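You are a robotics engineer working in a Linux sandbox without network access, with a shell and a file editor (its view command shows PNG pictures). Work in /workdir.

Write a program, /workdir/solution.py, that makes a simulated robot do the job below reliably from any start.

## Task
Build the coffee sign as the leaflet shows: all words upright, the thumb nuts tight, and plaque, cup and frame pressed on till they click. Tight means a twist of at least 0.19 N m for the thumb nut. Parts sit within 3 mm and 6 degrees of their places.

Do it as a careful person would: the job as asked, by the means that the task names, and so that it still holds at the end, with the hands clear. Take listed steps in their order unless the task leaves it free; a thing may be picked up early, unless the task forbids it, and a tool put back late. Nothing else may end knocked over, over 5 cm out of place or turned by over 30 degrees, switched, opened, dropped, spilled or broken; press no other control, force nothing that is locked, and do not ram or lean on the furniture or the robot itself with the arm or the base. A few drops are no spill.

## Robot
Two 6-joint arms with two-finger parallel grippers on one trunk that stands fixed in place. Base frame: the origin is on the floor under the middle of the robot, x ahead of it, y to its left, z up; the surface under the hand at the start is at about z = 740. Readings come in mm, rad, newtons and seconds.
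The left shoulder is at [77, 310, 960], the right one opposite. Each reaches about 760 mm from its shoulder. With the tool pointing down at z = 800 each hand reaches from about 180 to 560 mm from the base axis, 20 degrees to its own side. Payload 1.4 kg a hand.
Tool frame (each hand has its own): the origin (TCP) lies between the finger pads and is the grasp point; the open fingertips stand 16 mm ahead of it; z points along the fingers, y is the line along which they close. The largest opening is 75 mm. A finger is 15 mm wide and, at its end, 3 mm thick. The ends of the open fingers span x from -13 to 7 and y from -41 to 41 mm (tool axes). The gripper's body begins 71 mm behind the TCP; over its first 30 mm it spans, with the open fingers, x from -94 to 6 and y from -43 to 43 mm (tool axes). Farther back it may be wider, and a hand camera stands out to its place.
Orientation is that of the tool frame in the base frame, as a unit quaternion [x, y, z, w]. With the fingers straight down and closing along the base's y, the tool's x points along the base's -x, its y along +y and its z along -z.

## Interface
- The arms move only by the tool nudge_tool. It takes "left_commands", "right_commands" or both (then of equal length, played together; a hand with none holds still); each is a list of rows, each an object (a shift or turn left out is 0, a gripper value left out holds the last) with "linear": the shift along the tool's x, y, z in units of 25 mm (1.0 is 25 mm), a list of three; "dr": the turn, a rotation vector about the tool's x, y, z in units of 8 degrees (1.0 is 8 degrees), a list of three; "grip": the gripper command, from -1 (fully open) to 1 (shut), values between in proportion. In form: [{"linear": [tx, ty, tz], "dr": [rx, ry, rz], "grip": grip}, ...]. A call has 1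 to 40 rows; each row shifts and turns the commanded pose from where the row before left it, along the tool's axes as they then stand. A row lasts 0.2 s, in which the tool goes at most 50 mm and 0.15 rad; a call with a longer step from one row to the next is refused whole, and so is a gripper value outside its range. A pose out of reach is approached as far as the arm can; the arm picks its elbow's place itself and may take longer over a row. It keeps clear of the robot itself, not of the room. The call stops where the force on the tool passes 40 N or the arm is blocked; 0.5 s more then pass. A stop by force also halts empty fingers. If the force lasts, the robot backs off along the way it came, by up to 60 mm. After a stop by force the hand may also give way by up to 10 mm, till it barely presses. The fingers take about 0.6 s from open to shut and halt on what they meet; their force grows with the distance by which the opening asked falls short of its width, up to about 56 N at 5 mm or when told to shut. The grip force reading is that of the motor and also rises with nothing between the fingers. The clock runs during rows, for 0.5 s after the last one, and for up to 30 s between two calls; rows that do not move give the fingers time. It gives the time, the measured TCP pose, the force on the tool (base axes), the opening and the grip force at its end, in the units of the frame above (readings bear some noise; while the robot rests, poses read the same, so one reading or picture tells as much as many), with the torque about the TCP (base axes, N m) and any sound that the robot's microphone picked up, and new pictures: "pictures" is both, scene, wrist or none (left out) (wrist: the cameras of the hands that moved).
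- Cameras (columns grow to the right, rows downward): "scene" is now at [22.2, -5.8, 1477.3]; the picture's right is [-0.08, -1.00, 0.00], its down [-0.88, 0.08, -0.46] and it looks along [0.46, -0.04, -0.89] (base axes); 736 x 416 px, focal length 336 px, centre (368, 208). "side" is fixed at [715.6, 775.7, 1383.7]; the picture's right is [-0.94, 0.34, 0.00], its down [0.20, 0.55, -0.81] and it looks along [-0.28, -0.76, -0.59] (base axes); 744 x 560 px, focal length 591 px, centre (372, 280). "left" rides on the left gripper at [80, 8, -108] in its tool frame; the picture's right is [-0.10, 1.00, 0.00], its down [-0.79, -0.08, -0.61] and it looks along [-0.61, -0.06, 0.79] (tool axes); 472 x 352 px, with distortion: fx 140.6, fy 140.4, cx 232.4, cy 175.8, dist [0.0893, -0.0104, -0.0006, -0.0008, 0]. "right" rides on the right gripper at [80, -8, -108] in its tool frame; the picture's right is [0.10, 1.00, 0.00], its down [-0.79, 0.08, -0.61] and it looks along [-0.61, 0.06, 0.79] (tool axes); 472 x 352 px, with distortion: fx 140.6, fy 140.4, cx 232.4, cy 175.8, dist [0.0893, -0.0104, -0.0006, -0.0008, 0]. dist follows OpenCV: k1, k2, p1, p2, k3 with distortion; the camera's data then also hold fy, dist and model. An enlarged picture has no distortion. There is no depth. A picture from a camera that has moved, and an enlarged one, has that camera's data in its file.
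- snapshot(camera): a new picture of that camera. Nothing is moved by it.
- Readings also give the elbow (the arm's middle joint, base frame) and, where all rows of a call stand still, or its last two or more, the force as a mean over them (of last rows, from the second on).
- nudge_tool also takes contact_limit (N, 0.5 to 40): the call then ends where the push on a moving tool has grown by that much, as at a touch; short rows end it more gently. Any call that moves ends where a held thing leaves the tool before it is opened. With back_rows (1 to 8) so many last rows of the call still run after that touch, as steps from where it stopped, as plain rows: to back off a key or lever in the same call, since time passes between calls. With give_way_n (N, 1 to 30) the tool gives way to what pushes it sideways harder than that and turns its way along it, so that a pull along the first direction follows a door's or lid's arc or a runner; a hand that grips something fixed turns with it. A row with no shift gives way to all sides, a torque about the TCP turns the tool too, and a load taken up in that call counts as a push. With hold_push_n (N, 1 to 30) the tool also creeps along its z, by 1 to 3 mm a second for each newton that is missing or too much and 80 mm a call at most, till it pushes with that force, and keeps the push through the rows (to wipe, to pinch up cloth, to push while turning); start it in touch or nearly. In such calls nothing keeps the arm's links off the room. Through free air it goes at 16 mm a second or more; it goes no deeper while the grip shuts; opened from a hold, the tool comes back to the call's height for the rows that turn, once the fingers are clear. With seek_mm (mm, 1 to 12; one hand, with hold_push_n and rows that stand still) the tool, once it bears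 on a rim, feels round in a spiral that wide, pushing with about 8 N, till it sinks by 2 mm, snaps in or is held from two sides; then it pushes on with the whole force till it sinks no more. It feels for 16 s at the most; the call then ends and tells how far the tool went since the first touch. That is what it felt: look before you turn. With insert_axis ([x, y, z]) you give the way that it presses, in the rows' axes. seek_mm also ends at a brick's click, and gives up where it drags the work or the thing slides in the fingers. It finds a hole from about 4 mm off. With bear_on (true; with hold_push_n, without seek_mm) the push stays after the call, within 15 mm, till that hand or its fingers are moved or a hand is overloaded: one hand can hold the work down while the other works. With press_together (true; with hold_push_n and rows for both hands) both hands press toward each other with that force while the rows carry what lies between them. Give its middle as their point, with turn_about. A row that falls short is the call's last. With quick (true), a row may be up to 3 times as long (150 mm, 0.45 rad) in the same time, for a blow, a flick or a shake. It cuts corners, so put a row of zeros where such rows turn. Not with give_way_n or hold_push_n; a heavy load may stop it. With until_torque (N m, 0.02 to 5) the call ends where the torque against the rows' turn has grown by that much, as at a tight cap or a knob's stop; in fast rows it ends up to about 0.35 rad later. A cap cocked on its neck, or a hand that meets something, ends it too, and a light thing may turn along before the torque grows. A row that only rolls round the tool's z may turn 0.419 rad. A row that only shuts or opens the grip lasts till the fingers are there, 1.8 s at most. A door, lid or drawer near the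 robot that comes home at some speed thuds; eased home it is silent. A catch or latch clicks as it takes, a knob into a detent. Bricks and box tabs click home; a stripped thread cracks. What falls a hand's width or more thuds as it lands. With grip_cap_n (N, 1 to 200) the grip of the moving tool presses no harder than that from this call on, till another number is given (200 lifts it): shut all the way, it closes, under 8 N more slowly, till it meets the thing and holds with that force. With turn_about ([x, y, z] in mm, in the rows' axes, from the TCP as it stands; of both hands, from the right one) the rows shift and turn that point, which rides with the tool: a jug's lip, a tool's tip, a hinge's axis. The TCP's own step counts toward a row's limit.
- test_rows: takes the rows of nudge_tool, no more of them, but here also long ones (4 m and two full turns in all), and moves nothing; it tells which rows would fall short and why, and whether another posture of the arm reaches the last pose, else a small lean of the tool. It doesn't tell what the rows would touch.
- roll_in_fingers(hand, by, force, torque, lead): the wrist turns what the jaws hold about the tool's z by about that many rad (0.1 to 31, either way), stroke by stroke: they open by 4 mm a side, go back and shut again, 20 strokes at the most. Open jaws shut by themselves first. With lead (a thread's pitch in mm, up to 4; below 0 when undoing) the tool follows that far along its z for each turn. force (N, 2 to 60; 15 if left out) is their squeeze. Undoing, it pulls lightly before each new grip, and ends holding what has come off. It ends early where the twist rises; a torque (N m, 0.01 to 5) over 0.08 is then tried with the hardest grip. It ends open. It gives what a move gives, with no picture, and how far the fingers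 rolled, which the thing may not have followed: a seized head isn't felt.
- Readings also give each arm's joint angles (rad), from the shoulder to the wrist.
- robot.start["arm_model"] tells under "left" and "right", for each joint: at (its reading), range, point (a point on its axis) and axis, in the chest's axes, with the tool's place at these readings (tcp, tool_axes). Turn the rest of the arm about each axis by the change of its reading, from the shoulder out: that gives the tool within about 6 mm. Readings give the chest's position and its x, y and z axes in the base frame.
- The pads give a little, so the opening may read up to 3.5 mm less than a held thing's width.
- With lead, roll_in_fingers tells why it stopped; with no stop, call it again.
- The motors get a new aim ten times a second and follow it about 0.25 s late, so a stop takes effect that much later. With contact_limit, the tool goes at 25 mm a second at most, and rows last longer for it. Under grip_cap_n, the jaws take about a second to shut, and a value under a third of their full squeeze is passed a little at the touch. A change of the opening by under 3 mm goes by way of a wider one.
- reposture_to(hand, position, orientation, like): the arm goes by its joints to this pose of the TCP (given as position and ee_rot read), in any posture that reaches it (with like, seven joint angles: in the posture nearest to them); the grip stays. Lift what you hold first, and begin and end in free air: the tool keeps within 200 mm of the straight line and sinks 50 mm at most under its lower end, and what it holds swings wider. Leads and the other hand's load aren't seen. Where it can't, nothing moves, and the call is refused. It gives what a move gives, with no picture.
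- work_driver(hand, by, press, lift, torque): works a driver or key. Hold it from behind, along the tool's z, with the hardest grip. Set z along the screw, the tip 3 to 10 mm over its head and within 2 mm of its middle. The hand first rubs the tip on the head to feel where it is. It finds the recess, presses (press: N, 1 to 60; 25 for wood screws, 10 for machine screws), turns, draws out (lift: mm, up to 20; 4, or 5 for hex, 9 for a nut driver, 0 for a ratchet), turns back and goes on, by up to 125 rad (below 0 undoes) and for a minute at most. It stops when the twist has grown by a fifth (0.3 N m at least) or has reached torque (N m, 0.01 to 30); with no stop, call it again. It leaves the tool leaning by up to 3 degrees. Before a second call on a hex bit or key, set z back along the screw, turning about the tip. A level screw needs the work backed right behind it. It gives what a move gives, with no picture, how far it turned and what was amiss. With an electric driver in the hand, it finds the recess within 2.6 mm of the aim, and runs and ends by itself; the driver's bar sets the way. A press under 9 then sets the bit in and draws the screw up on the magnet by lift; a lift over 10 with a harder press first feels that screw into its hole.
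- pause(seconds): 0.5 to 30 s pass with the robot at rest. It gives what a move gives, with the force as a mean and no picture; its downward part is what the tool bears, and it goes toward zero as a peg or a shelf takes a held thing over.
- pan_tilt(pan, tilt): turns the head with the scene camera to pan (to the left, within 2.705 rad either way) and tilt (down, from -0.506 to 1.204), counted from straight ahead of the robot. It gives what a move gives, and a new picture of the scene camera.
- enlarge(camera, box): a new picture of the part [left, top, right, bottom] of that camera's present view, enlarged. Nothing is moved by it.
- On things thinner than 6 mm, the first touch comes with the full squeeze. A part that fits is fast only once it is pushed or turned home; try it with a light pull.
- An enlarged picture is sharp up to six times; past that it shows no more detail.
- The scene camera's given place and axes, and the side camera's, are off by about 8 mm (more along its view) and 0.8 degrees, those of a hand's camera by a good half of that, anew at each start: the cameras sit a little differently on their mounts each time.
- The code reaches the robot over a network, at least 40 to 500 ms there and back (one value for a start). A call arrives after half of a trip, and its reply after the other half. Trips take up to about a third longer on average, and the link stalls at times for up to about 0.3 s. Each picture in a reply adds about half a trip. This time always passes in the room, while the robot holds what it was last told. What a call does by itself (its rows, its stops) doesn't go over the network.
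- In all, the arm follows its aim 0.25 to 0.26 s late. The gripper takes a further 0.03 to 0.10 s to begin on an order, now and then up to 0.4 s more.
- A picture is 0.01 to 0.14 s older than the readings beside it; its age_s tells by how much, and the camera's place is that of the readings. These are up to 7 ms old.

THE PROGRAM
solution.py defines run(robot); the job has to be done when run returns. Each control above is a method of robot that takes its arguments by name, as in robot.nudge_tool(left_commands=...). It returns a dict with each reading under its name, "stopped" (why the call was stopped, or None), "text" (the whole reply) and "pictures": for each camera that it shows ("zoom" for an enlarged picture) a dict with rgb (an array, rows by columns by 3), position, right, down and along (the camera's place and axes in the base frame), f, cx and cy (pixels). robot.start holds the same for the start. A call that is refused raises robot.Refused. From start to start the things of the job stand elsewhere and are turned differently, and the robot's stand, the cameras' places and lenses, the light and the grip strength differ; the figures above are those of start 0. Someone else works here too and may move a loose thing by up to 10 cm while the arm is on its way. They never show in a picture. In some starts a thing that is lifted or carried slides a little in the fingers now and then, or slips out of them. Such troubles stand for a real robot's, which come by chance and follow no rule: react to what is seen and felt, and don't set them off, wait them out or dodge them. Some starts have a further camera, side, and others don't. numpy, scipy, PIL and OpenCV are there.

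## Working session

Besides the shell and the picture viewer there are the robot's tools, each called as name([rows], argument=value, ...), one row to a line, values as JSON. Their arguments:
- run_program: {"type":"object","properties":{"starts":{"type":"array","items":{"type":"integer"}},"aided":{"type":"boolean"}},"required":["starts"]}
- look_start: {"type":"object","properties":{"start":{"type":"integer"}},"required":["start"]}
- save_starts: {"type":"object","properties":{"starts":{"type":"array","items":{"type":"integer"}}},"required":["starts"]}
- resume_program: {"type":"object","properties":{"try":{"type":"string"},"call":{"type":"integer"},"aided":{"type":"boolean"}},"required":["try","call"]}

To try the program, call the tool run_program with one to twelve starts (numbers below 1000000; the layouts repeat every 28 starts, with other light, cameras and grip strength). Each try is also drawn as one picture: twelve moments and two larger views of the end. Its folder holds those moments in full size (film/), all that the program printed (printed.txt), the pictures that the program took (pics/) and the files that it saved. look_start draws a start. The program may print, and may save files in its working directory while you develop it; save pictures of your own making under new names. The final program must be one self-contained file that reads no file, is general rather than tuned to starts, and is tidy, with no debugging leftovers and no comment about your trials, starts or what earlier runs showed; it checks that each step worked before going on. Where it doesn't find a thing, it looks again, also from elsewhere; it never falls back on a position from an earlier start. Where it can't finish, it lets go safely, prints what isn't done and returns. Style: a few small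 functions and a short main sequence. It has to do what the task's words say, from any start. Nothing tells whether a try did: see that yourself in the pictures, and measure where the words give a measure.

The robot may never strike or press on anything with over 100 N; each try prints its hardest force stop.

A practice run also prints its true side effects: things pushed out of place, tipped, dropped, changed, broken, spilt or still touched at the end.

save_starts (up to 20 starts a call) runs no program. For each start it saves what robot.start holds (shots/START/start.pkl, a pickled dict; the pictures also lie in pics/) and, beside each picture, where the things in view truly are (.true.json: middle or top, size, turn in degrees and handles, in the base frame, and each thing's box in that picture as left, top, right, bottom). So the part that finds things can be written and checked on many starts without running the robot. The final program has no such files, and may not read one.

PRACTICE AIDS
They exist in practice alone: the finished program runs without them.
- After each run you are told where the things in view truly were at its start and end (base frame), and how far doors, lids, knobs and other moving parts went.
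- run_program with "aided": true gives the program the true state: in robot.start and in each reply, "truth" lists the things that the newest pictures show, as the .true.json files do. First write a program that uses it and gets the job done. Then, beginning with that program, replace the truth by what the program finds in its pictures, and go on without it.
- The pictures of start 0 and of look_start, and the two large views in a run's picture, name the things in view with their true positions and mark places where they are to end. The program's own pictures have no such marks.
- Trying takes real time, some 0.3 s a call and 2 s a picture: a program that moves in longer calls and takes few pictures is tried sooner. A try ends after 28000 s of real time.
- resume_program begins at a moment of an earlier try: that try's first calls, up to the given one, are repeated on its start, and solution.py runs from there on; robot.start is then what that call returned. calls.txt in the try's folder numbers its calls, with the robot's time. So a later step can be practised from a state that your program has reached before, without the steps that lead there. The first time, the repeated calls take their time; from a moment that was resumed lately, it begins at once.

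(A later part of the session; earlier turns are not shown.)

```bash
cd /workdir && sed -n 1,68p src/f_kin.py; grep -v '#DEV' src/g_arm.py
```

```text
# ---------------------------------------------------------------- kinematics

SPARE_OPENING = 9.0
FINGERS_DOWN = np.diag([-1.0, 1, -1, 1])
JOINT_AXES = np.eye(3)[[2, 1, 1, 1, 0, 2]]
LINKS = np.array([(20, 0, 0), (0, 0, 264), (245, 0, 60), (0, 0, -74), (0, 0, 0), (-44, 0, -166.3)])
JOINT_RANGES = np.array([(-2.0, 2.0), (-1.53, 2.05), (-1.05, 1.48), (-3.1, -0.035), (-1.53, 1.53), (-2.05, 2.05)])


def shoulder(side):
    return np.array([60, 300.0 * side, 960])


def link_poses(side, joints):
    """The frames of the six joints and of the tool. side is 1 for the left arm, -1 for the right."""
    frames, T = [], pose(shoulder(side))
    for axis, link, angle in zip(JOINT_AXES, LINKS, joints):
        frames.append(T @ pose(turn=axis * angle))
        T = frames[-1] @ pose(link)
    return frames + [T @ FINGERS_DOWN]


def joints_for(side, tools):
    """The joint angles for one tool pose or an array of them; out of reach, the elbow is straight."""
    wrist = tools[..., :3, :] @ (-44, 0, -166.3, 1) - shoulder(side)
    swing = np.arctan2(wrist[..., 1], wrist[..., 0])
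    x, y, z = np.moveaxis(tools[..., :3, :3] * (-1, 1, -1), (-2, -1), (0, 1))
    x, y = np.cos(swing) * x + np.sin(swing) * y, np.cos(swing) * y - np.sin(swing) * x
    pitch = np.arctan2(x[2], z[2])
    out, up = length(wrist[..., :2]) - 20 + 74 * np.sin(pitch), wrist[..., 2] + 74 * np.cos(pitch)
    upper, fore = length(LINKS[1:3])
    bend = np.arccos(np.clip((out ** 2 + up ** 2 - upper ** 2 - fore ** 2) / (2 * upper * fore), -1, 1))
    lift = np.arctan2(out, up) - np.arctan2(fore * np.sin(bend), upper + fore * np.cos(bend))
    elbow = bend - np.arctan2(LINKS[2, 0], LINKS[2, 2])
    return np.stack([swing, lift, elbow, pitch - lift - elbow, -np.arcsin(np.clip(y[2], -1, 1)),
                     np.arctan2(y[0], y[1])], -1)


def leeway(joints):
    """How far the joint nearest to its end is from there; below zero the pose is out of reach."""
    return np.minimum(joints - JOINT_RANGES[:, 0], JOINT_RANGES[:, 1] - joints).min(-1)


def finger_shapes(sign):
    """A finger's tip and the rest of it, with the pad at y = 0."""
    def solid(*levels):
        return np.vstack([prism(rectangle(back, 6.5, 0, sign * thick), z) for z, back, thick in levels]), FINGER
    return (Shape([solid((16, -4, 2.2), (-2, -21, 5.5))], spacing=1.0),
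            Shape([solid((-2, -22, 6.5), (-42, -66, 31)), solid((-40, -93, 32), (-71, -93, 32))], spacing=9.0))


FINGERS = {sign: finger_shapes(sign) for sign in (-1, 1)}
PALM = Shape([(prism(rectangle(-94, 6, -46, 46), -56, -100), DARK), (prism(circle(-44, 0, 32, 8), -100, -170), DARK)],
             spacing=9.0)
STALK = Shape([(apply(pose((80, 0, -108), (0, -0.66, 0)), prism(rectangle(-14, 14, -22, 22), -28, 2)), DARK),
               (prism(rectangle(-20, 80, -12, 12), -112, -128), DARK)], spacing=9.0)
PLATE = Shape([(prism(rectangle(0, 162, -420, 420), 825, 875), DARK)], spacing=99.0)     # the arms stand on it
LIMBS = {2: Shape([(prism(rectangle(-25, 275, -30, 30), 30, 88), DARK)], spacing=99.0),
         4: Shape([(prism(circle(0, 0, 40, 8), -50, 70), DARK)], spacing=99.0)}


def hand_points(opening):
    """Points all over the hand, in the tool's axes."""
    fingers = [shape.points[::every] + (0, sign * opening / 2, 0)
               for sign, shapes in FINGERS.items() for shape, every in zip(shapes, (4, 1))]
    return np.vstack([*fingers, PALM.points[::3], STALK.points[::2]])


# ---------------------------------------------------------------- cameras and arms

DETOUR = np.array([0.009, 0, 0, 0, 0.02, 0.02])     # takes up the slack of the joints that a descent leaves still


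class Camera(Body):
    def __init__(self, robot, name, picture, local, parent=None):
        super().__init__(local, parent=parent, name=name)
        self.robot, self.f = robot, picture["f"]
        self.centre, self.size = np.array([picture["cx"], picture["cy"]]), np.array(picture["rgb"].shape[1::-1])

    def enlarge(self, rays):
        """An enlarged view that holds these directions, each given as (right, down) per unit of depth."""
        pixels = np.clip(self.f * np.array(rays) + self.centre, 0, self.size)
        size = self.size * max(*np.ptp(pixels, axis=0) / self.size, 1 / 6)
        low = np.clip((pixels.min(0) + pixels.max(0) - size) / 2, 0, self.size - size)
        box = [round(edge) for edge in (*low, *(low + size))]
        return View(self.robot.enlarge(camera=self.name, box=box)["pictures"]["zoom"], self)

    def view_of(self, points, margin):
        """An enlarged view that holds these points, with a margin in mm."""
        p = apply(inv(self.pose), points)
        return self.enlarge(np.vstack([(p[:, :2] + m) / np.maximum(p[:, 2:], 20) for m in (-margin, margin)]))


class Arm:
    """One arm: its readings, what pictures have told about their errors, and its moves.

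    tool.pose is where the tool truly is, read is where the robot thinks it is, aim is where it was told to go.
    """

    def __init__(self, robot, hand, clicks):
        self.robot, self.hand, self.side, self.clicks = robot, hand, 1 if hand == "left" else -1, clicks
        self.errors = np.zeros(18)      # of the joints' zeros, the shoulder's pose and the tool's pose
        self.doubt = linalg.block_diag(np.eye(6) * (2 * DEG) ** 2, spread(9, 0.9), spread(1.5, 0.6))
        self.play = np.eye(4)
        self.tool = Body(np.eye(4))
        self.jaws = {sign: Body(np.eye(4), parent=self.tool) for sign in FINGERS}
        self.tips, self.hull = ([Body(np.eye(4), FINGERS[sign][k], jaw) for sign, jaw in self.jaws.items()]
                                for k in (0, 1))
        self.hull += [Body(np.eye(4), PALM, self.tool), *self.tips]
        self.take(robot.start)
        self.aim, self.parked = self.read, False
        self.held, self.grasp = None, None      # a part, and its pose in the hand
        picture = robot.start["pictures"][hand]
        self.camera = Camera(robot, hand, picture, inv(self.read) @ camera_pose(picture), self.tool)

    def take(self, reply):
        position, turn, self.opening, self.force, self.torque = (
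            np.array(reply[f"{self.hand}_{key}"]) for key in ("position", "ee_rot", "opening", "ft_force", "ft_torque"))
        self.reply, self.read = reply, pose(position, Rotation.from_quat(turn).as_rotvec())
        self.tool.local = self.links()[-1] @ self.play
        self.clicks += re.findall("snap|pop", "".join(re.findall("heard.*", reply["text"])))
        for sign, jaw in self.jaws.items():
            jaw.local = pose((0, sign * self.opening / 2, 0))

    def grip_number(self):
        """Which of the held part's grips is nearest to how it sits in the hand."""
        return length(length((GRIPS[self.held.shape].poses - inv(self.grasp)) * (60, 60, 60, 1))).argmin()

    def footing(self):
        place = pose(shoulder(self.side))
        return place @ untwist(self.errors[6:12]) @ inv(place)

    def links(self):
        """Where the joints and the tool truly are, as far as the errors are known."""
        frames = link_poses(self.side, joints_for(self.side, self.read) + self.errors[:6])
        return self.footing() @ np.array([*frames[:-1], frames[-1] @ untwist(self.errors[12:])])

    def limbs(self):
        """What else of the arm hides things from the head's camera."""
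        return [Body(self.tool.pose, STALK)] + [Body(self.links()[k], shape) for k, shape in LIMBS.items()]

    def joints_at(self, targets):
        """What the joints read when the tool truly is at a pose, or at each of an array of poses."""
        tools = inv(self.footing()) @ targets @ inv(untwist(self.errors[12:]) @ self.play)
        return joints_for(self.side, tools) - self.errors[:6]

    def aim_for(self, target):
        return link_poses(self.side, self.joints_at(target))[-1]

    def forecast(self):
        """How the tool's pose depends on the errors, and its covariance."""
        *joints, tool = self.links()
        by_joint = [adjoint(inv(tool) @ joint)[:, 3:] @ axis for joint, axis in zip(joints, JOINT_AXES)]
        slopes = np.column_stack([*by_joint, adjoint(inv(tool) @ pose(shoulder(self.side))), np.eye(6)])
        return slopes, slopes @ self.doubt @ slopes.T + spread(0.9, 0.2)

    def learn(self, covariance):
        """Improves the errors from the tool's pose as a picture has just set it."""
        seen, (slopes, expected) = self.tool.local, self.forecast()
        gain = self.doubt @ slopes.T @ inv(expected)
        self.errors = self.errors + gain @ twist(inv(self.links()[-1]) @ seen)
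        self.doubt = self.doubt - gain @ (expected - covariance) @ gain.T
        self.play = inv(self.links()[-1]) @ seen

    def send(self, rows, **options):
        """Plays rows; tells whether they ran to their end."""
        for first in range(0, len(rows), 40):
            self.take(self.robot.nudge_tool(**{self.hand + "_commands": rows[first:first + 40]}, **options))
            if self.reply["stopped"] or "out of reach" in self.reply["text"]:
                self.aim = self.read
                if self.held and self.opening < GRIPS[self.held.shape].width - 5:
                    raise Failure(f"the {self.held.name} slipped out of the fingers")
                return False
        return True

    def follow(self, aims, **options):
        aims = [aim for a, b in itertools.pairwise([self.aim, *aims]) for aim in between(a, b, 45, 0.145)]
        steps = [twist(inv(a) @ b) for a, b in itertools.pairwise([self.aim, *aims])]
        self.aim, self.parked = aims[-1], False
        return self.send([{"linear": (s[:3] / 25).tolist(), "dr": (s[3:] / (8 * DEG)).tolist()} for s in steps],
                         **options)

    def glide(self, target, pace=10.0):
        """Moves the tool along a straight line, by pace mm a row."""
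        return self.follow(between(self.aim, self.aim_for(target), pace, 0.1))

    def route(self, corners):
        """Aims, one for each row, that lead straight through these sets of joint angles."""
        aims, pace = [], 20 if self.held else 36
        for a, b in itertools.pairwise(corners):
            rough = [link_poses(self.side, joints)[-1] for joints in np.linspace(a, b, 6)]
            steps = np.array([twist(inv(p) @ q) for p, q in itertools.pairwise(rough)])
            count = int(5 * max(length(steps[:, :3]).max() / pace, length(steps[:, 3:]).max() / 0.13)) + 1
            aims += [link_poses(self.side, joints)[-1] for joints in np.linspace(a, b, count + 1)[1:]]
        return aims

    def trim(self, share):
        """Makes later moves allow for a share of what the tool now misses its aim by."""
        self.aim = self.aim @ untwist(share * twist(inv(self.aim) @ self.read))

    def settle(self, target, tolerance=0.4):
        """Brings the tool to a target in free air, always from above and from one side, for the joints' friction."""
        if leeway(self.joints_at(target)) < -0.01:
            raise Failure(f"the work has got out of the {self.hand} hand's reach")
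        aim = self.aim_for(target)
        aside = [link_poses(self.side, joints_for(self.side, raised(aim, 8)) + share * DETOUR)[-1]
                 for share in (1, 1, 0.6, 0.3)]
        for _ in range(7):
            self.follow([raised(self.aim, max(aim[2, 3] + 8 - self.aim[2, 3], 0)), *aside,
                         *(raised(aim, height) for height in np.linspace(8, 0, 6))])
            off = (self.tool.pose - target)[:3, 3] * (1, 1, 0.4)
            if length(off) < tolerance and length(twist(inv(self.tool.pose) @ target)[3:]) < tolerance * DEG:
                break
            self.trim(0.7 if length(off) < 1.5 else 1)

    def open_to(self, width):
        self.send([{"grip": float(np.clip(1 - width / 37.5, -1, 1))}])
```

```bash
cd /workdir && rm -rf bak/src_044 && cp -r src bak/src_044 && cp solution.py bak/final_044.py && df -h /workdir | tail -1
```

```text
/dev/vda        252G   44G   38G  54% /
```

run_program(starts=[188,189,190,191,192,193,194,195,196,197,198,199])

```text
start 188: the program ran to its end; ended at 2830 s after 1442 calls; force stops 0; side effects: none; picture: runs/044_start188/film.png
truly, at the start (base frame, mm): sign board middle [514.0, -141.0, 758.0], turned -83.0 degrees; letter tag middle [494.0, 79.0, 745.0], turned -77.0 degrees; letter tag middle [595.0, 220.0, 745.0], turned 59.0 degrees; letter tag middle [316.0, 159.0, 745.0], turned -173.0 degrees; long frame rail middle [483.0, -345.0, 747.0], turned -176.0 degrees; short frame rail middle [433.0, -443.0, 747.0], turned -95.0 degrees; long frame rail middle [457.0, -541.0, 747.0], turned -1.0 degrees; short frame rail middle [470.0, -508.0, 747.0], turned -91.0 degrees; word plaque middle [312.0, -214.0, 747.0], turned 114.0 degrees; cup ornament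 middle [475.0, -394.0, 747.0], turned 8.0 degrees; thumb nut middle [392.0, 97.0, 747.0], turned -58.0 degrees; thumb nut middle [357.0, 39.0, 747.0], turned 139.0 degrees; thumb nut middle [427.0, 166.0, 747.0], turned -93.0 degrees; partition wall middle [381.0, -643.0, 783.0], turned -90.0 degrees; end wall middle [436.0, -643.0, 787.0], turned -90.0 degrees
truly, at the end (base frame, mm): sign board middle [453.0, -141.0, 758.0], turned -77.0 degrees; letter tag middle [454.0, -61.0, 759.0], turned -77.0 degrees; letter tag middle [472.0, -137.0, 759.0], turned -78.0 degrees; letter tag middle [489.0, -213.0, 759.0], turned -78.0 degrees; long frame rail middle [363.0, -161.0, 761.0], turned -77.0 degrees; short frame rail middle [482.0, -270.0, 761.0], turned -78.0 degrees; long frame rail middle [543.0, -120.0, 761.0], turned 103.0 degrees; short frame rail middle [424.0, -11.0, 761.0], turned -78.0 degrees; word plaque middle [385.0, -123.0, 761.0], turned -78.0 degrees; cup ornament middle [410.0, -233.0, 761.0], turned -77.0 degrees; thumb nut middle [509.0, -128.0, 772.0], turned -144.0 degrees; thumb nut middle [491.0, -52.0, 772.0], turned 152.0 degrees; thumb nut middle [526.0, -204.0, 772.0], turned 122.0 degrees; partition wall middle [381.0, -643.0, 783.0], turned -90.0 degrees; end wall middle [436.0, -643.0, 787.0], turned -90.0 degrees; porch railing middle [381.0, -757.0, 767.0], turned -90.0 degrees
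Mishap: the CO nut slipped out of the fingers.
Mishap: the FF nut does not go on its pins.
Mishap: the EE nut slipped out of the fingers.
The sign is built.

start 189: the program ran to its end; ended at 2657 s after 1195 calls; force stops 0; side effects: none; picture: runs/044_start189/film.png
truly, at the start (base frame, mm): sign board middle [530.0, 4.0, 758.0], turned -93.0 degrees; letter tag middle [571.0, 214.0, 745.0], turned -99.0 degrees; letter tag middle [522.0, 330.0, 745.0], turned 134.0 degrees; letter tag middle [385.0, 407.0, 745.0], turned 49.0 degrees; long frame rail middle [507.0, -183.0, 747.0], turned -4.0 degrees; short frame rail middle [363.0, -291.0, 747.0], turned -77.0 degrees; long frame rail middle [469.0, -234.0, 747.0], turned 0.0 degrees; short frame rail middle [527.0, -391.0, 747.0], turned -85.0 degrees; word plaque middle [329.0, 13.0, 747.0], turned 99.0 degrees; cup ornament middle [288.0, -152.0, 747.0], turned 178.0 degrees; thumb nut middle [376.0, 284.0, 747.0], turned 99.0 degrees; thumb nut middle [409.0, 195.0, 747.0], turned -124.0 degrees; thumb nut middle [304.0, 296.0, 747.0], turned 65.0 degrees; partition wall middle [381.0, -493.0, 783.0], turned -90.0 degrees; end wall middle [436.0, -493.0, 787.0], turned -90.0 degrees
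truly, at the end (base frame, mm): sign board middle [455.0, 8.0, 758.0], turned -99.0 degrees; letter tag middle [485.0, 82.0, 759.0], turned -99.0 degrees; letter tag middle [473.0, 5.0, 759.0], turned -98.0 degrees; letter tag middle [462.0, -72.0, 759.0], turned -98.0 degrees; long frame rail middle [363.0, 22.0, 761.0], turned 81.0 degrees; short frame rail middle [435.0, -123.0, 761.0], turned -98.0 degrees; long frame rail middle [546.0, -6.0, 761.0], turned 81.0 degrees; short frame rail middle [474.0, 139.0, 761.0], turned 82.0 degrees; word plaque middle [398.0, 49.0, 761.0], turned -98.0 degrees; cup ornament middle [381.0, -63.0, 761.0], turned -99.0 degrees; thumb nut middle [500.0, -77.0, 772.0], turned -22.0 degrees; thumb nut middle [523.0, 77.0, 772.0], turned 177.0 degrees; thumb nut middle [511.0, 0.0, 772.0], turned -52.0 degrees; partition wall middle [381.0, -493.0, 783.0], turned -90.0 degrees; porch railing middle [381.0, -607.0, 767.0], turned -90.0 degrees; end wall middle [436.0, -493.0, 787.0], turned -90.0 degrees
The sign is built.

start 190: the program ran to its end; ended at 2596 s after 1312 calls; force stops 0; side effects: none; picture: runs/044_start190/film.png
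truly, at the start (base frame, mm): sign board middle [552.0, 11.0, 758.0], turned -86.0 degrees; letter tag middle [430.0, 257.0, 745.0], turned 98.0 degrees; letter tag middle [559.0, 416.0, 745.0], turned -76.0 degrees; letter tag middle [615.0, 234.0, 745.0], turned 115.0 degrees; long frame rail middle [518.0, -169.0, 747.0], turned 2.0 degrees; short frame rail middle [472.0, -318.0, 747.0], turned -95.0 degrees; long frame rail middle [538.0, -221.0, 747.0], turned 0.0 degrees; short frame rail middle [631.0, -394.0, 747.0], turned -90.0 degrees; word plaque middle [370.0, 107.0, 747.0], turned -79.0 degrees; cup ornament middle [356.0, -3.0, 747.0], turned 132.0 degrees; thumb nut middle [673.0, 476.0, 747.0], turned -90.0 degrees; thumb nut middle [375.0, 359.0, 747.0], turned 136.0 degrees; thumb nut middle [525.0, 228.0, 747.0], turned -97.0 degrees; partition wall middle [431.0, -493.0, 783.0], turned -90.0 degrees; end wall middle [486.0, -493.0, 787.0], turned -90.0 degrees
truly, at the end (base frame, mm): sign board middle [442.0, -4.0, 758.0], turned -96.0 degrees; letter tag middle [470.0, 71.0, 759.0], turned -97.0 degrees; letter tag middle [460.0, -6.0, 759.0], turned -97.0 degrees; letter tag middle [452.0, -84.0, 759.0], turned -96.0 degrees; long frame rail middle [534.0, -14.0, 761.0], turned 83.0 degrees; short frame rail middle [427.0, -136.0, 761.0], turned -97.0 degrees; long frame rail middle [350.0, 6.0, 761.0], turned 83.0 degrees; short frame rail middle [457.0, 128.0, 761.0], turned -97.0 degrees; word plaque middle [384.0, 35.0, 761.0], turned -97.0 degrees; cup ornament middle [371.0, -77.0, 761.0], turned -97.0 degrees; thumb nut middle [490.0, -88.0, 772.0], turned 162.0 degrees; thumb nut middle [498.0, -10.0, 772.0], turned 42.0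 degrees; thumb nut middle [507.0, 67.0, 772.0], turned 43.0 degrees; partition wall middle [431.0, -493.0, 783.0], turned -90.0 degrees; porch railing middle [431.0, -607.0, 767.0], turned -90.0 degrees; end wall middle [486.0, -493.0, 787.0], turned -90.0 degrees
Mishap: the plaque is not where it should be.
The sign is built.

start 191: the program ran to its end; ended at 2583 s after 1204 calls; force stops 0; side effects: none; picture: runs/044_start191/film.png
truly, at the start (base frame, mm): sign board middle [482.0, -75.0, 758.0], turned -89.0 degrees; letter tag middle [491.0, 127.0, 745.0], turned -95.0 degrees; letter tag middle [675.0, 247.0, 745.0], turned 95.0 degrees; letter tag middle [509.0, 254.0, 745.0], turned -101.0 degrees; long frame rail middle [470.0, -283.0, 747.0], turned -2.0 degrees; short frame rail middle [509.0, -398.0, 747.0], turned -83.0 degrees; long frame rail middle [546.0, -339.0, 747.0], turned -179.0 degrees; short frame rail middle [496.0, -478.0, 747.0], turned -99.0 degrees; word plaque middle [326.0, -55.0, 747.0], turned -76.0 degrees; cup ornament middle [287.0, -246.0, 747.0], turned 164.0 degrees; thumb nut middle [379.0, 125.0, 747.0], turned 23.0 degrees; thumb nut middle [387.0, 266.0, 747.0], turned 147.0 degrees; thumb nut middle [319.0, 69.0, 747.0], turned -70.0 degrees
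truly, at the end (base frame, mm): sign board middle [447.0, -75.0, 758.0], turned -84.0 degrees; letter tag middle [458.0, 3.0, 759.0], turned -84.0 degrees; letter tag middle [466.0, -74.0, 759.0], turned -84.0 degrees; letter tag middle [474.0, -151.0, 759.0], turned -84.0 degrees; long frame rail middle [539.0, -66.0, 761.0], turned -84.0 degrees; short frame rail middle [460.0, -207.0, 761.0], turned -84.0 degrees; long frame rail middle [355.0, -85.0, 761.0], turned -84.0 degrees; short frame rail middle [434.0, 56.0, 761.0], turned -85.0 degrees; word plaque middle [382.0, -50.0, 761.0], turned -84.0 degrees; cup ornament middle [393.0, -162.0, 761.0], turned -85.0 degrees; thumb nut middle [511.0, -147.0, 772.0], turned -35.0 degrees; thumb nut middle [496.0, 8.0, 772.0], turned 23.0 degrees; thumb nut middle [504.0, -70.0, 772.0], turned -66.0 degrees; partition wall middle [381.0, -593.0, 783.0], turned -90.0 degrees; end wall middle [436.0, -593.0, 787.0], turned -90.0 degrees; porch railing middle [381.0, -707.0, 767.0], turned -90.0 degrees
The sign is built.

start 192: the program ran to its end; ended at 2543 s after 1251 calls; force stops 0; side effects: none; picture: runs/044_start192/film.png
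truly, at the start (base frame, mm): sign board middle [578.0, -25.0, 758.0], turned -83.0 degrees; letter tag middle [541.0, 217.0, 745.0], turned 106.0 degrees; letter tag middle [649.0, 325.0, 745.0], turned -89.0 degrees; letter tag middle [421.0, 313.0, 745.0], turned 84.0 degrees; long frame rail middle [542.0, -234.0, 747.0], turned -2.0 degrees; short frame rail middle [501.0, -358.0, 747.0], turned -76.0 degrees; long frame rail middle [474.0, -284.0, 747.0], turned -2.0 degrees; short frame rail middle [718.0, -439.0, 747.0], turned -72.0 degrees; word plaque middle [397.0, -58.0, 747.0], turned -89.0 degrees; cup ornament middle [359.0, -199.0, 747.0], turned -54.0 degrees; thumb nut middle [429.0, 151.0, 747.0], turned 109.0 degrees; thumb nut middle [395.0, 379.0, 747.0], turned 87.0 degrees; thumb nut middle [350.0, 226.0, 747.0], turned -56.0 degrees; partition wall middle [431.0, -543.0, 783.0], turned -90.0 degrees; end wall middle [486.0, -543.0, 787.0], turned -90.0 degrees
truly, at the end (base frame, mm): sign board middle [446.0, -28.0, 758.0], turned -87.0 degrees; letter tag middle [461.0, 50.0, 759.0], turned -87.0 degrees; letter tag middle [465.0, -27.0, 759.0], turned -87.0 degrees; letter tag middle [469.0, -106.0, 759.0], turned -87.0 degrees; long frame rail middle [354.0, -33.0, 761.0], turned 93.0 degrees; short frame rail middle [440.0, 104.0, 761.0], turned -87.0 degrees; long frame rail middle [539.0, -24.0, 761.0], turned 93.0 degrees; short frame rail middle [453.0, -161.0, 761.0], turned -87.0 degrees; word plaque middle [383.0, 1.0, 761.0], turned -87.0 degrees; cup ornament middle [388.0, -112.0, 761.0], turned -87.0 degrees; thumb nut middle [507.0, -103.0, 772.0], turned -37.0 degrees; thumb nut middle [503.0, -25.0, 772.0],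 turned -9.0 degrees; thumb nut middle [499.0, 52.0, 772.0], turned 62.0 degrees; partition wall middle [431.0, -543.0, 783.0], turned -90.0 degrees; porch railing middle [431.0, -657.0, 767.0], turned -90.0 degrees; end wall middle [486.0, -543.0, 787.0], turned -90.0 degrees
The sign is built.

start 193: the program ran to its end; ended at 1048 s after 546 calls; force stops 0; side effects: none; picture: runs/044_start193/film.png
truly, at the start (base frame, mm): sign board middle [556.0, -123.0, 758.0], turned -89.0 degrees; letter tag middle [640.0, 114.0, 745.0], turned -64.0 degrees; letter tag middle [567.0, 313.0, 745.0], turned 7.0 degrees; letter tag middle [494.0, 163.0, 745.0], turned -102.0 degrees; long frame rail middle [564.0, -507.0, 747.0], turned -1.0 degrees; short frame rail middle [655.0, -413.0, 747.0], turned -82.0 degrees; long frame rail middle [482.0, -299.0, 747.0], turned -5.0 degrees; short frame rail middle [470.0, -398.0, 747.0], turned 104.0 degrees; word plaque middle [389.0, 35.0, 747.0], turned 83.0 degrees; cup ornament middle [353.0, -83.0, 747.0], turned 90.0 degrees; thumb nut middle [354.0, 342.0, 747.0], turned 26.0 degrees; thumb nut middle [340.0, 232.0, 747.0], turned -38.0 degrees; thumb nut middle [425.0, 338.0, 747.0], turned 83.0 degrees
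truly, at the end (base frame, mm): sign board middle [430.0, -114.0, 758.0], turned -83.0 degrees; letter tag middle [439.0, -35.0, 759.0], turned -83.0 degrees; letter tag middle [449.0, -112.0, 759.0], turned -83.0 degrees; letter tag middle [460.0, -189.0, 759.0], turned -83.0 degrees; long frame rail middle [564.0, -507.0, 747.0], turned -1.0 degrees; short frame rail middle [655.0, -413.0, 747.0], turned -82.0 degrees; long frame rail middle [482.0, -299.0, 747.0], turned -5.0 degrees; short frame rail middle [470.0, -398.0, 747.0], turned 104.0 degrees; word plaque middle [393.0, 191.0, 747.0], turned -113.0 degrees; cup ornament middle [405.0, -354.0, 747.0], turned -91.0 degrees; thumb nut middle [354.0, 342.0, 747.0], turned 26.0 degrees; thumb nut middle [340.0, 232.0, 747.0], turned -38.0 degrees; thumb nut middle [425.0, 338.0, 747.0], turned 83.0 degrees; partition wall middle [431.0, -593.0, 783.0], turned -90.0 degrees; end wall middle [486.0, -593.0, 787.0], turned -90.0 degrees; porch railing middle [431.0, -707.0, 767.0], turned -90.0 degrees
Mishap: the fingers do not get down at the CO nut.
Mishap: the fingers do not get down at the CO nut.
Mishap: the fingers do not get down at the CO nut.
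Mishap: the fingers do not get down at the CO nut.
Mishap: the fingers do not get down at the CO nut.
Mishap: the fingers do not get down at the CO nut.
Not done: CO nut, FF nut, EE nut, cup, plaque, upper rail, lower rail, left rail, right rail.

start 194: the program ran to its end; ended at 2585 s after 1272 calls; force stops 0; side effects: none; picture: runs/044_start194/film.png
truly, at the start (base frame, mm): sign board middle [454.0, -37.0, 758.0], turned -85.0 degrees; letter tag middle [435.0, 164.0, 745.0], turned -96.0 degrees; letter tag middle [345.0, 367.0, 745.0], turned -81.0 degrees; letter tag middle [512.0, 285.0, 745.0], turned -103.0 degrees; long frame rail middle [420.0, -218.0, 747.0], turned -2.0 degrees; short frame rail middle [437.0, -318.0, 747.0], turned -88.0 degrees; long frame rail middle [375.0, -271.0, 747.0], turned -3.0 degrees; short frame rail middle [595.0, -421.0, 747.0], turned 72.0 degrees; word plaque middle [268.0, 72.0, 747.0], turned -107.0 degrees; cup ornament middle [299.0, -117.0, 747.0], turned -126.0 degrees; thumb nut middle [582.0, 361.0, 747.0], turned 86.0 degrees; thumb nut middle [318.0, 221.0, 747.0], turned -26.0 degrees; thumb nut middle [339.0, 300.0, 747.0], turned 85.0 degrees; partition wall middle [331.0, -543.0, 783.0], turned -90.0 degrees; end wall middle [386.0, -543.0, 787.0], turned -90.0 degrees
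truly, at the end (base frame, mm): sign board middle [455.0, -41.0, 758.0], turned -88.0 degrees; letter tag middle [471.0, 37.0, 759.0], turned -88.0 degrees; letter tag middle [474.0, -40.0, 759.0], turned -88.0 degrees; letter tag middle [478.0, -119.0, 759.0], turned -88.0 degrees; long frame rail middle [548.0, -38.0, 761.0], turned 92.0 degrees; short frame rail middle [461.0, -174.0, 761.0], turned -88.0 degrees; long frame rail middle [363.0, -45.0, 761.0], turned 92.0 degrees; short frame rail middle [450.0, 91.0, 761.0], turned -88.0 degrees; word plaque middle [392.0, -12.0, 761.0], turned -88.0 degrees; cup ornament middle [396.0, -125.0, 761.0], turned -88.0 degrees; thumb nut middle [512.0, -39.0, 772.0], turned -2.0 degrees; thumb nut middle [515.0, -117.0, 772.0], turned 82.0 degrees; thumb nut middle [509.0, 39.0, 772.0], turned 169.0 degrees; partition wall middle [331.0, -543.0, 783.0], turned -90.0 degrees; end wall middle [386.0, -543.0, 787.0], turned -90.0 degrees; porch railing middle [331.0, -657.0, 767.0], turned -90.0 degrees
Mishap: the CO tag is not where it should be.
Mishap: the work has got out of the right hand's reach.
The sign is built.

start 195: the program ran to its end; ended at 2493 s after 1197 calls; force stops 0; side effects: none; picture: runs/044_start195/film.png
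truly, at the start (base frame, mm): sign board middle [482.0, 57.0, 758.0], turned 89.0 degrees; letter tag middle [379.0, 264.0, 745.0], turned -98.0 degrees; letter tag middle [550.0, 482.0, 745.0], turned -86.0 degrees; letter tag middle [569.0, 351.0, 745.0], turned -106.0 degrees; long frame rail middle [383.0, -118.0, 747.0], turned 0.0 degrees; short frame rail middle [293.0, -14.0, 747.0], turned 133.0 degrees; long frame rail middle [420.0, -204.0, 747.0], turned 4.0 degrees; short frame rail middle [507.0, -259.0, 747.0], turned -84.0 degrees; word plaque middle [277.0, 143.0, 747.0], turned -88.0 degrees; cup ornament middle [293.0, -309.0, 747.0], turned 127.0 degrees; thumb nut middle [342.0, 179.0, 747.0], turned 49.0 degrees; thumb nut middle [365.0, 406.0, 747.0], turned 160.0 degrees; thumb nut middle [294.0, 462.0, 747.0], turned 154.0 degrees; partition wall middle [331.0, -443.0, 783.0], turned -90.0 degrees; end wall middle [386.0, -443.0, 787.0], turned -90.0 degrees; leaflet middle [737.0, 0.0, 873.0], turned -96.0 degrees
truly, at the end (base frame, mm): sign board middle [486.0, 58.0, 758.0], turned 87.0 degrees; letter tag middle [462.0, -19.0, 759.0], turned 87.0 degrees; letter tag middle [466.0, 59.0, 759.0], turned 87.0 degrees; letter tag middle [471.0, 137.0, 759.0], turned 87.0 degrees; long frame rail middle [578.0, 53.0, 761.0], turned -93.0 degrees; short frame rail middle [493.0, 191.0, 761.0], turned 87.0 degrees; long frame rail middle [393.0, 63.0, 761.0], turned 87.0 degrees; short frame rail middle [478.0, -74.0, 761.0], turned -93.0 degrees; word plaque middle [546.0, 23.0, 761.0], turned 87.0 degrees; cup ornament middle [552.0, 136.0, 761.0], turned 87.0 degrees; thumb nut middle [433.0, 139.0, 772.0], turned -137.0 degrees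; thumb nut middle [424.0, -17.0, 772.0], turned -12.0 degrees; thumb nut middle [429.0, 61.0, 772.0], turned -100.0 degrees; partition wall middle [331.0, -443.0, 783.0], turned -90.0 degrees; porch railing middle [331.0, -557.0, 767.0], turned -90.0 degrees; model bed middle [281.0, -675.0, 758.0], turned -95.0 degrees
The sign is built.

start 196: the program ran to its end; ended at 3150 s after 1571 calls; force stops 0; side effects: none; picture: runs/044_start196/film.png
truly, at the start (base frame, mm): sign board middle [504.0, -41.0, 758.0], turned -84.0 degrees; letter tag middle [472.0, 178.0, 745.0], turned 100.0 degrees; letter tag middle [477.0, 365.0, 745.0], turned -151.0 degrees; letter tag middle [508.0, 260.0, 745.0], turned -89.0 degrees; long frame rail middle [471.0, -235.0, 747.0], turned 2.0 degrees; short frame rail middle [437.0, -381.0, 747.0], turned -93.0 degrees; long frame rail middle [476.0, -451.0, 747.0], turned -177.0 degrees; short frame rail middle [589.0, -343.0, 747.0], turned -90.0 degrees; word plaque middle [314.0, 98.0, 747.0], turned 99.0 degrees; cup ornament middle [301.0, -158.0, 747.0], turned -76.0 degrees; thumb nut middle [373.0, 141.0, 747.0], turned -177.0 degrees; thumb nut middle [394.0, 359.0, 747.0], turned 174.0 degrees; thumb nut middle [714.0, 333.0, 747.0], turned -5.0 degrees
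truly, at the end (base frame, mm): sign board middle [489.0, -50.0, 758.0], turned -82.0 degrees; letter tag middle [497.0, 30.0, 759.0], turned -82.0 degrees; letter tag middle [507.0, -48.0, 759.0], turned -82.0 degrees; letter tag middle [518.0, -125.0, 759.0], turned -82.0 degrees; long frame rail middle [397.0, -62.0, 761.0], turned 98.0 degrees; short frame rail middle [507.0, -181.0, 761.0], turned -82.0 degrees; long frame rail middle [580.0, -37.0, 761.0], turned -82.0 degrees; short frame rail middle [471.0, 82.0, 761.0], turned -82.0 degrees; word plaque middle [423.0, -26.0, 761.0], turned -82.0 degrees; cup ornament middle [438.0, -138.0, 761.0], turned -82.0 degrees; thumb nut middle [556.0, -119.0, 772.0], turned 121.0 degrees; thumb nut middle [534.0, 35.0, 772.0], turned -64.0 degrees; thumb nut middle [545.0, -42.0, 772.0], turned -122.0 degrees; partition wall middle [381.0, -543.0, 783.0], turned -90.0 degrees; end wall middle [436.0, -543.0, 787.0], turned -90.0 degrees; porch railing middle [381.0, -657.0, 767.0], turned -90.0 degrees
Mishap: the work has got out of the right hand's reach.
The sign is built.

start 197: the program ran to its end; ended at 3284 s after 1443 calls; force stops 0; side effects: none; picture: runs/044_start197/film.png
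truly, at the start (base frame, mm): sign board middle [479.0, -144.0, 758.0], turned 97.0 degrees; letter tag middle [371.0, 227.0, 745.0], turned 50.0 degrees; letter tag middle [660.0, 227.0, 745.0], turned 99.0 degrees; letter tag middle [497.0, 78.0, 745.0], turned -92.0 degrees; long frame rail middle [459.0, -329.0, 747.0], turned 4.0 degrees; short frame rail middle [477.0, -477.0, 747.0], turned -83.0 degrees; long frame rail middle [469.0, -388.0, 747.0], turned 0.0 degrees; short frame rail middle [393.0, -434.0, 747.0], turned 89.0 degrees; word plaque middle [321.0, -125.0, 747.0], turned -90.0 degrees; cup ornament middle [286.0, -382.0, 747.0], turned -94.0 degrees; thumb nut middle [604.0, 107.0, 747.0], turned 112.0 degrees; thumb nut middle [267.0, -70.0, 747.0], turned -60.0 degrees; thumb nut middle [367.0, 89.0, 747.0], turned -81.0 degrees; partition wall middle [381.0, -643.0, 783.0], turned -90.0 degrees
truly, at the end (base frame, mm): sign board middle [477.0, -145.0, 758.0], turned 98.0 degrees; letter tag middle [470.0, -225.0, 759.0], turned 98.0 degrees; letter tag middle [459.0, -148.0, 759.0], turned 98.0 degrees; letter tag middle [448.0, -70.0, 759.0], turned 98.0 degrees; long frame rail middle [569.0, -132.0, 761.0], turned 98.0 degrees; short frame rail middle [459.0, -14.0, 761.0], turned -82.0 degrees; long frame rail middle [386.0, -157.0, 761.0], turned 98.0 degrees; short frame rail middle [495.0, -276.0, 761.0], turned 98.0 degrees; word plaque middle [543.0, -168.0, 761.0], turned 98.0 degrees; cup ornament middle [528.0, -56.0, 761.0], turned 98.0 degrees; thumb nut middle [410.0, -75.0, 772.0], turned 147.0 degrees; thumb nut middle [431.0, -230.0, 772.0], turned 101.0 degrees; thumb nut middle [421.0, -153.0, 772.0], turned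 177.0 degrees; partition wall middle [381.0, -643.0, 783.0], turned -90.0 degrees; end wall middle [436.0, -643.0, 787.0], turned -90.0 degrees; porch railing middle [381.0, -757.0, 767.0], turned -90.0 degrees
Mishap: the EE nut does not go on its pins.
The sign is built.

start 198: the program ran to its end; ended at 2445 s after 1197 calls; force stops 0; side effects: none; picture: runs/044_start198/film.png
truly, at the start (base frame, mm): sign board middle [534.0, -1.0, 758.0], turned -89.0 degrees; letter tag middle [535.0, 211.0, 745.0], turned -75.0 degrees; letter tag middle [657.0, 428.0, 745.0], turned -61.0 degrees; letter tag middle [577.0, 296.0, 745.0], turned -91.0 degrees; long frame rail middle [576.0, -185.0, 747.0], turned 3.0 degrees; short frame rail middle [607.0, -342.0, 747.0], turned 73.0 degrees; long frame rail middle [560.0, -262.0, 747.0], turned -5.0 degrees; short frame rail middle [422.0, -349.0, 747.0], turned -108.0 degrees; word plaque middle [355.0, 144.0, 747.0], turned -106.0 degrees; cup ornament middle [386.0, -166.0, 747.0], turned 136.0 degrees; thumb nut middle [369.0, 295.0, 747.0], turned 90.0 degrees; thumb nut middle [421.0, 228.0, 747.0], turned -23.0 degrees; thumb nut middle [346.0, 373.0, 747.0], turned 66.0 degrees; partition wall middle [431.0, -493.0, 783.0], turned -90.0 degrees
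truly, at the end (base frame, mm): sign board middle [448.0, -2.0, 758.0], turned -91.0 degrees; letter tag middle [468.0, 75.0, 759.0], turned -91.0 degrees; letter tag middle [467.0, -3.0, 759.0], turned -91.0 degrees; letter tag middle [465.0, -80.0, 759.0], turned -91.0 degrees; long frame rail middle [540.0, -4.0, 761.0], turned 89.0 degrees; short frame rail middle [450.0, 130.0, 761.0], turned 89.0 degrees; long frame rail middle [355.0, -1.0, 761.0], turned 89.0 degrees; short frame rail middle [445.0, -135.0, 761.0], turned -91.0 degrees; word plaque middle [386.0, 31.0, 761.0], turned -91.0 degrees; cup ornament middle [384.0, -82.0, 761.0], turned -91.0 degrees; thumb nut middle [505.0, -3.0, 772.0], turned -41.0 degrees; thumb nut middle [503.0, -81.0, 772.0], turned 19.0 degrees; thumb nut middle [506.0, 75.0, 772.0], turned -128.0 degrees; partition wall middle [431.0, -493.0, 783.0], turned -90.0 degrees; porch railing middle [431.0, -607.0, 767.0], turned -90.0 degrees; model bed middle [381.0, -725.0, 758.0], turned -95.0 degrees
Mishap: the EE nut slipped out of the fingers.
The sign is built.

start 199: the program ran to its end; ended at 2417 s after 1193 calls; force stops 0; side effects: none; picture: runs/044_start199/film.png
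truly, at the start (base frame, mm): sign board middle [561.0, -63.0, 758.0], turned -98.0 degrees; letter tag middle [422.0, 199.0, 745.0], turned -118.0 degrees; letter tag middle [548.0, 301.0, 745.0], turned -87.0 degrees; letter tag middle [558.0, 149.0, 745.0], turned -74.0 degrees; long frame rail middle [525.0, -290.0, 747.0], turned -178.0 degrees; short frame rail middle [446.0, -434.0, 747.0], turned 75.0 degrees; long frame rail middle [511.0, -327.0, 747.0], turned -1.0 degrees; short frame rail middle [656.0, -392.0, 747.0], turned 95.0 degrees; word plaque middle [361.0, -59.0, 747.0], turned 42.0 degrees; cup ornament middle [395.0, 77.0, 747.0], turned -65.0 degrees; thumb nut middle [337.0, 27.0, 747.0], turned -6.0 degrees; thumb nut middle [690.0, 199.0, 747.0], turned 0.0 degrees; thumb nut middle [428.0, 299.0, 747.0], turned -137.0 degrees
truly, at the end (base frame, mm): sign board middle [438.0, -60.0, 758.0], turned -97.0 degrees; letter tag middle [466.0, 15.0, 759.0], turned -97.0 degrees; letter tag middle [456.0, -63.0, 759.0], turned -97.0 degrees; letter tag middle [448.0, -140.0, 759.0], turned -97.0 degrees; long frame rail middle [530.0, -71.0, 761.0], turned -97.0 degrees; short frame rail middle [423.0, -192.0, 761.0], turned 83.0 degrees; long frame rail middle [346.0, -49.0, 761.0], turned 83.0 degrees; short frame rail middle [453.0, 72.0, 761.0], turned 83.0 degrees; word plaque middle [380.0, -21.0, 761.0], turned -97.0 degrees; cup ornament middle [367.0, -133.0, 761.0], turned -97.0 degrees; thumb nut middle [495.0, -67.0, 772.0], turned 162.0 degrees; thumb nut middle [486.0, -144.0, 772.0], turned -168.0 degrees; thumb nut middle [504.0, 11.0, 772.0], turned 72.0 degrees; partition wall middle [431.0, -593.0, 783.0], turned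 -90.0 degrees; end wall middle [486.0, -593.0, 787.0], turned -90.0 degrees; porch railing middle [431.0, -707.0, 767.0], turned -90.0 degrees
The sign is built.
```

View /workdir/runs/044_start193/film.png

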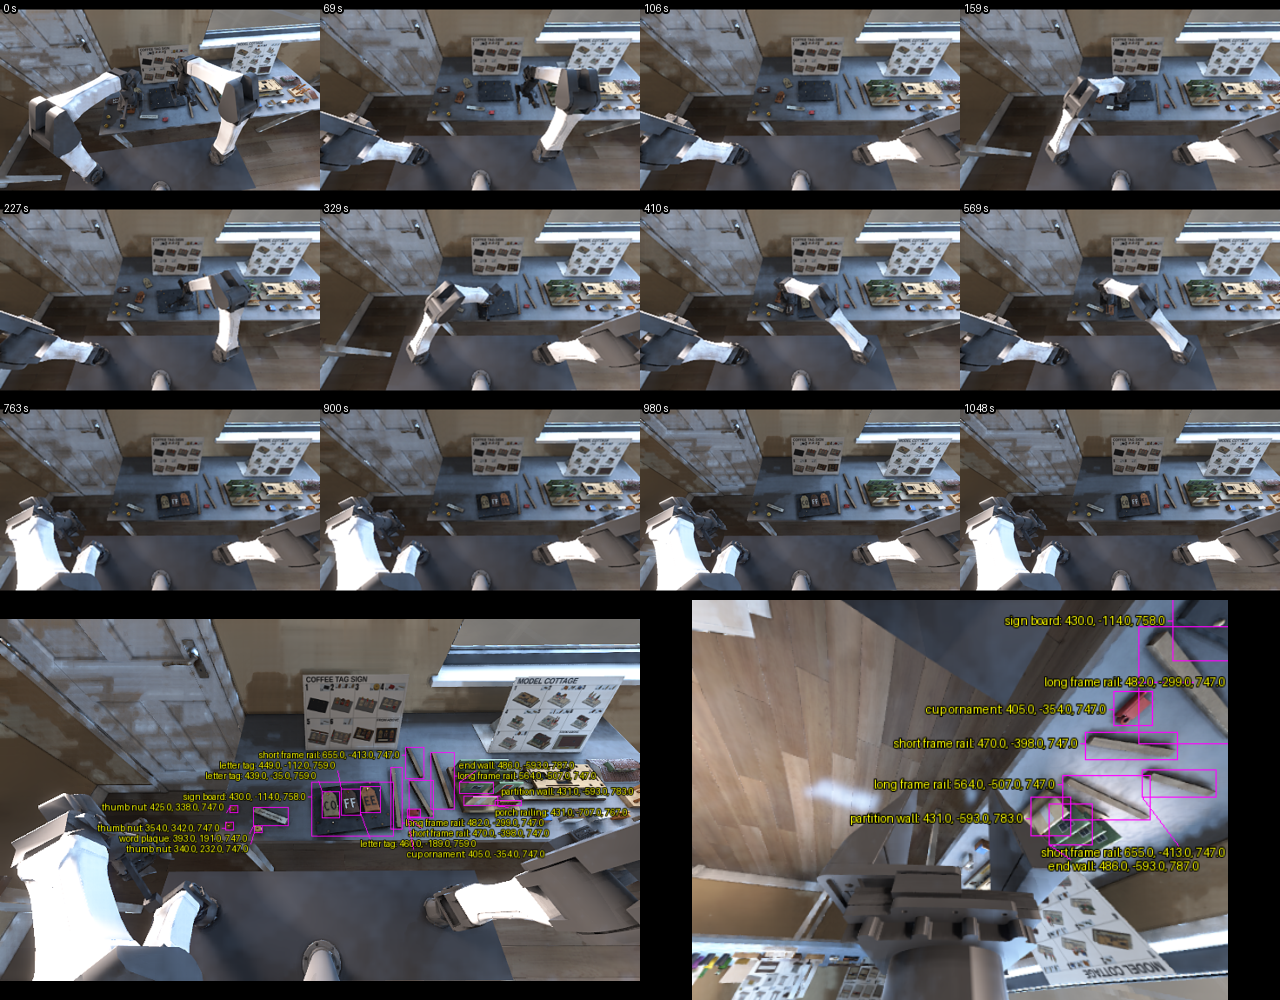

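```bash
cd /workdir && grep -n pan_tilt runs/044_start193/calls.txt; sed -n 290,345p runs/044_start193/calls.txt | cut -c1-150; ls runs/044_start193/pics | grep png | tail -120 | tr '\n' ' '
```

```text
3:3 10.0 s pan_tilt
91:91 240.9 s pan_tilt
325:325 724.9 s pan_tilt
368:368 789.6 s pan_tilt
411:411 854.2 s pan_tilt
454:454 916.9 s pan_tilt
497:497 979.6 s pan_tilt
540:540 1044.7 s pan_tilt
290 682.0 s nudge_tool
291 683.2 s nudge_tool
292 684.5 s nudge_tool
293 685.7 s nudge_tool
294 686.0 s enlarge
295 687.7 s nudge_tool
296 688.9 s nudge_tool
297 690.2 s nudge_tool
298 691.5 s nudge_tool
299 692.8 s nudge_tool
300 694.0 s nudge_tool
301 695.3 s nudge_tool
302 695.6 s enlarge
303 697.6 s nudge_tool
304 698.8 s nudge_tool
305 700.0 s nudge_tool
306 701.3 s nudge_tool
307 702.7 s nudge_tool
308 703.9 s nudge_tool
309 705.2 s nudge_tool
310 705.7 s enlarge
311 707.4 s nudge_tool
312 708.6 s nudge_tool
313 709.9 s nudge_tool
314 711.2 s nudge_tool
315 712.5 s nudge_tool
316 713.8 s nudge_tool
317 715.0 s nudge_tool
318 716.7 s nudge_tool
319 718.0 s nudge_tool
320 719.0 s nudge_tool
321 720.1 s nudge_tool
322 721.2 s nudge_tool
323 722.4 s nudge_tool
324 723.5 s nudge_tool
325 724.9 s pan_tilt
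326 725.4 s enlarge
327 726.0 s enlarge
328 726.7 s enlarge
329 727.2 s enlarge
330 727.8 s enlarge
331 728.3 s enlarge
332 744.6 s nudge_tool
333 745.9 s nudge_tool
334 747.2 s nudge_tool
335 748.4 s nudge_tool
336 749.6 s nudge_tool
337 749.9 s enlarge
338 752.1 s nudge_tool
339 753.4 s nudge_tool
340 754.6 s nudge_tool
341 756.0 s nudge_tool
342 757.3 s nudge_tool
343 758.6 s nudge_tool
344 759.8 s nudge_tool
345 760.2 s enlarge
116_zoom.png 117_zoom.png 118_zoom.png 119_zoom.png 120_zoom.png 121_zoom.png 125_zoom.png 128_zoom.png 130_zoom.png 136_zoom.png 137_zoom.png 142_zoom.png 143_zoom.png 147_zoom.png 148_zoom.png 153_zoom.png 154_zoom.png 162_zoom.png 163_zoom.png 167_zoom.png 170_zoom.png 173_zoom.png 179_zoom.png 188_zoom.png 192_zoom.png 197_zoom.png 202_zoom.png 203_zoom.png 212_zoom.png 213_zoom.png 222_zoom.png 223_zoom.png 225_zoom.png 226_zoom.png 231_zoom.png 232_zoom.png 241_zoom.png 242_zoom.png 245_zoom.png 250_zoom.png 253_zoom.png 258_zoom.png 267_zoom.png 271_zoom.png 275_zoom.png 280_zoom.png 281_zoom.png 290_zoom.png 291_zoom.png 294_zoom.png 295_zoom.png 302_zoom.png 303_zoom.png 308_zoom.png 309_zoom.png 313_zoom.png 314_zoom.png 324_zoom.png 325_zoom.png 328_zoom.png 335_zoom.png 343_zoom.png 352_zoom.png 367_scene.png 368_zoom.png 369_zoom.png 370_zoom.png 371_zoom.png 372_zoom.png 373_zoom.png 379_zoom.png 387_zoom.png 396_zoom.png 411_scene.png 412_zoom.png 413_zoom.png 414_zoom.png 415_zoom.png 416_zoom.png 417_zoom.png 423_zoom.png 431_zoom.png 440_zoom.png 455_scene.png 456_zoom.png 457_zoom.png 458_zoom.png 459_zoom.png 460_zoom.png 461_zoom.png 467_zoom.png 475_zoom.png 483_zoom.png 499_scene.png 500_zoom.png 501_zoom.png 502_zoom.png 503_zoom.png 504_zoom.png 505_zoom.png 511_zoom.png 519_zoom.png 527_zoom.png 543_scene.png 544_zoom.png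 545_zoom.png 546_zoom.png 547_zoom.png 548_zoom.png 549_zoom.png 555_zoom.png 563_zoom.png 571_zoom.png 587_scene.png 588_zoom.png 589_zoom.png 590_zoom.png 591_zoom.png 592_zoom.png 593_zoom.png 
```

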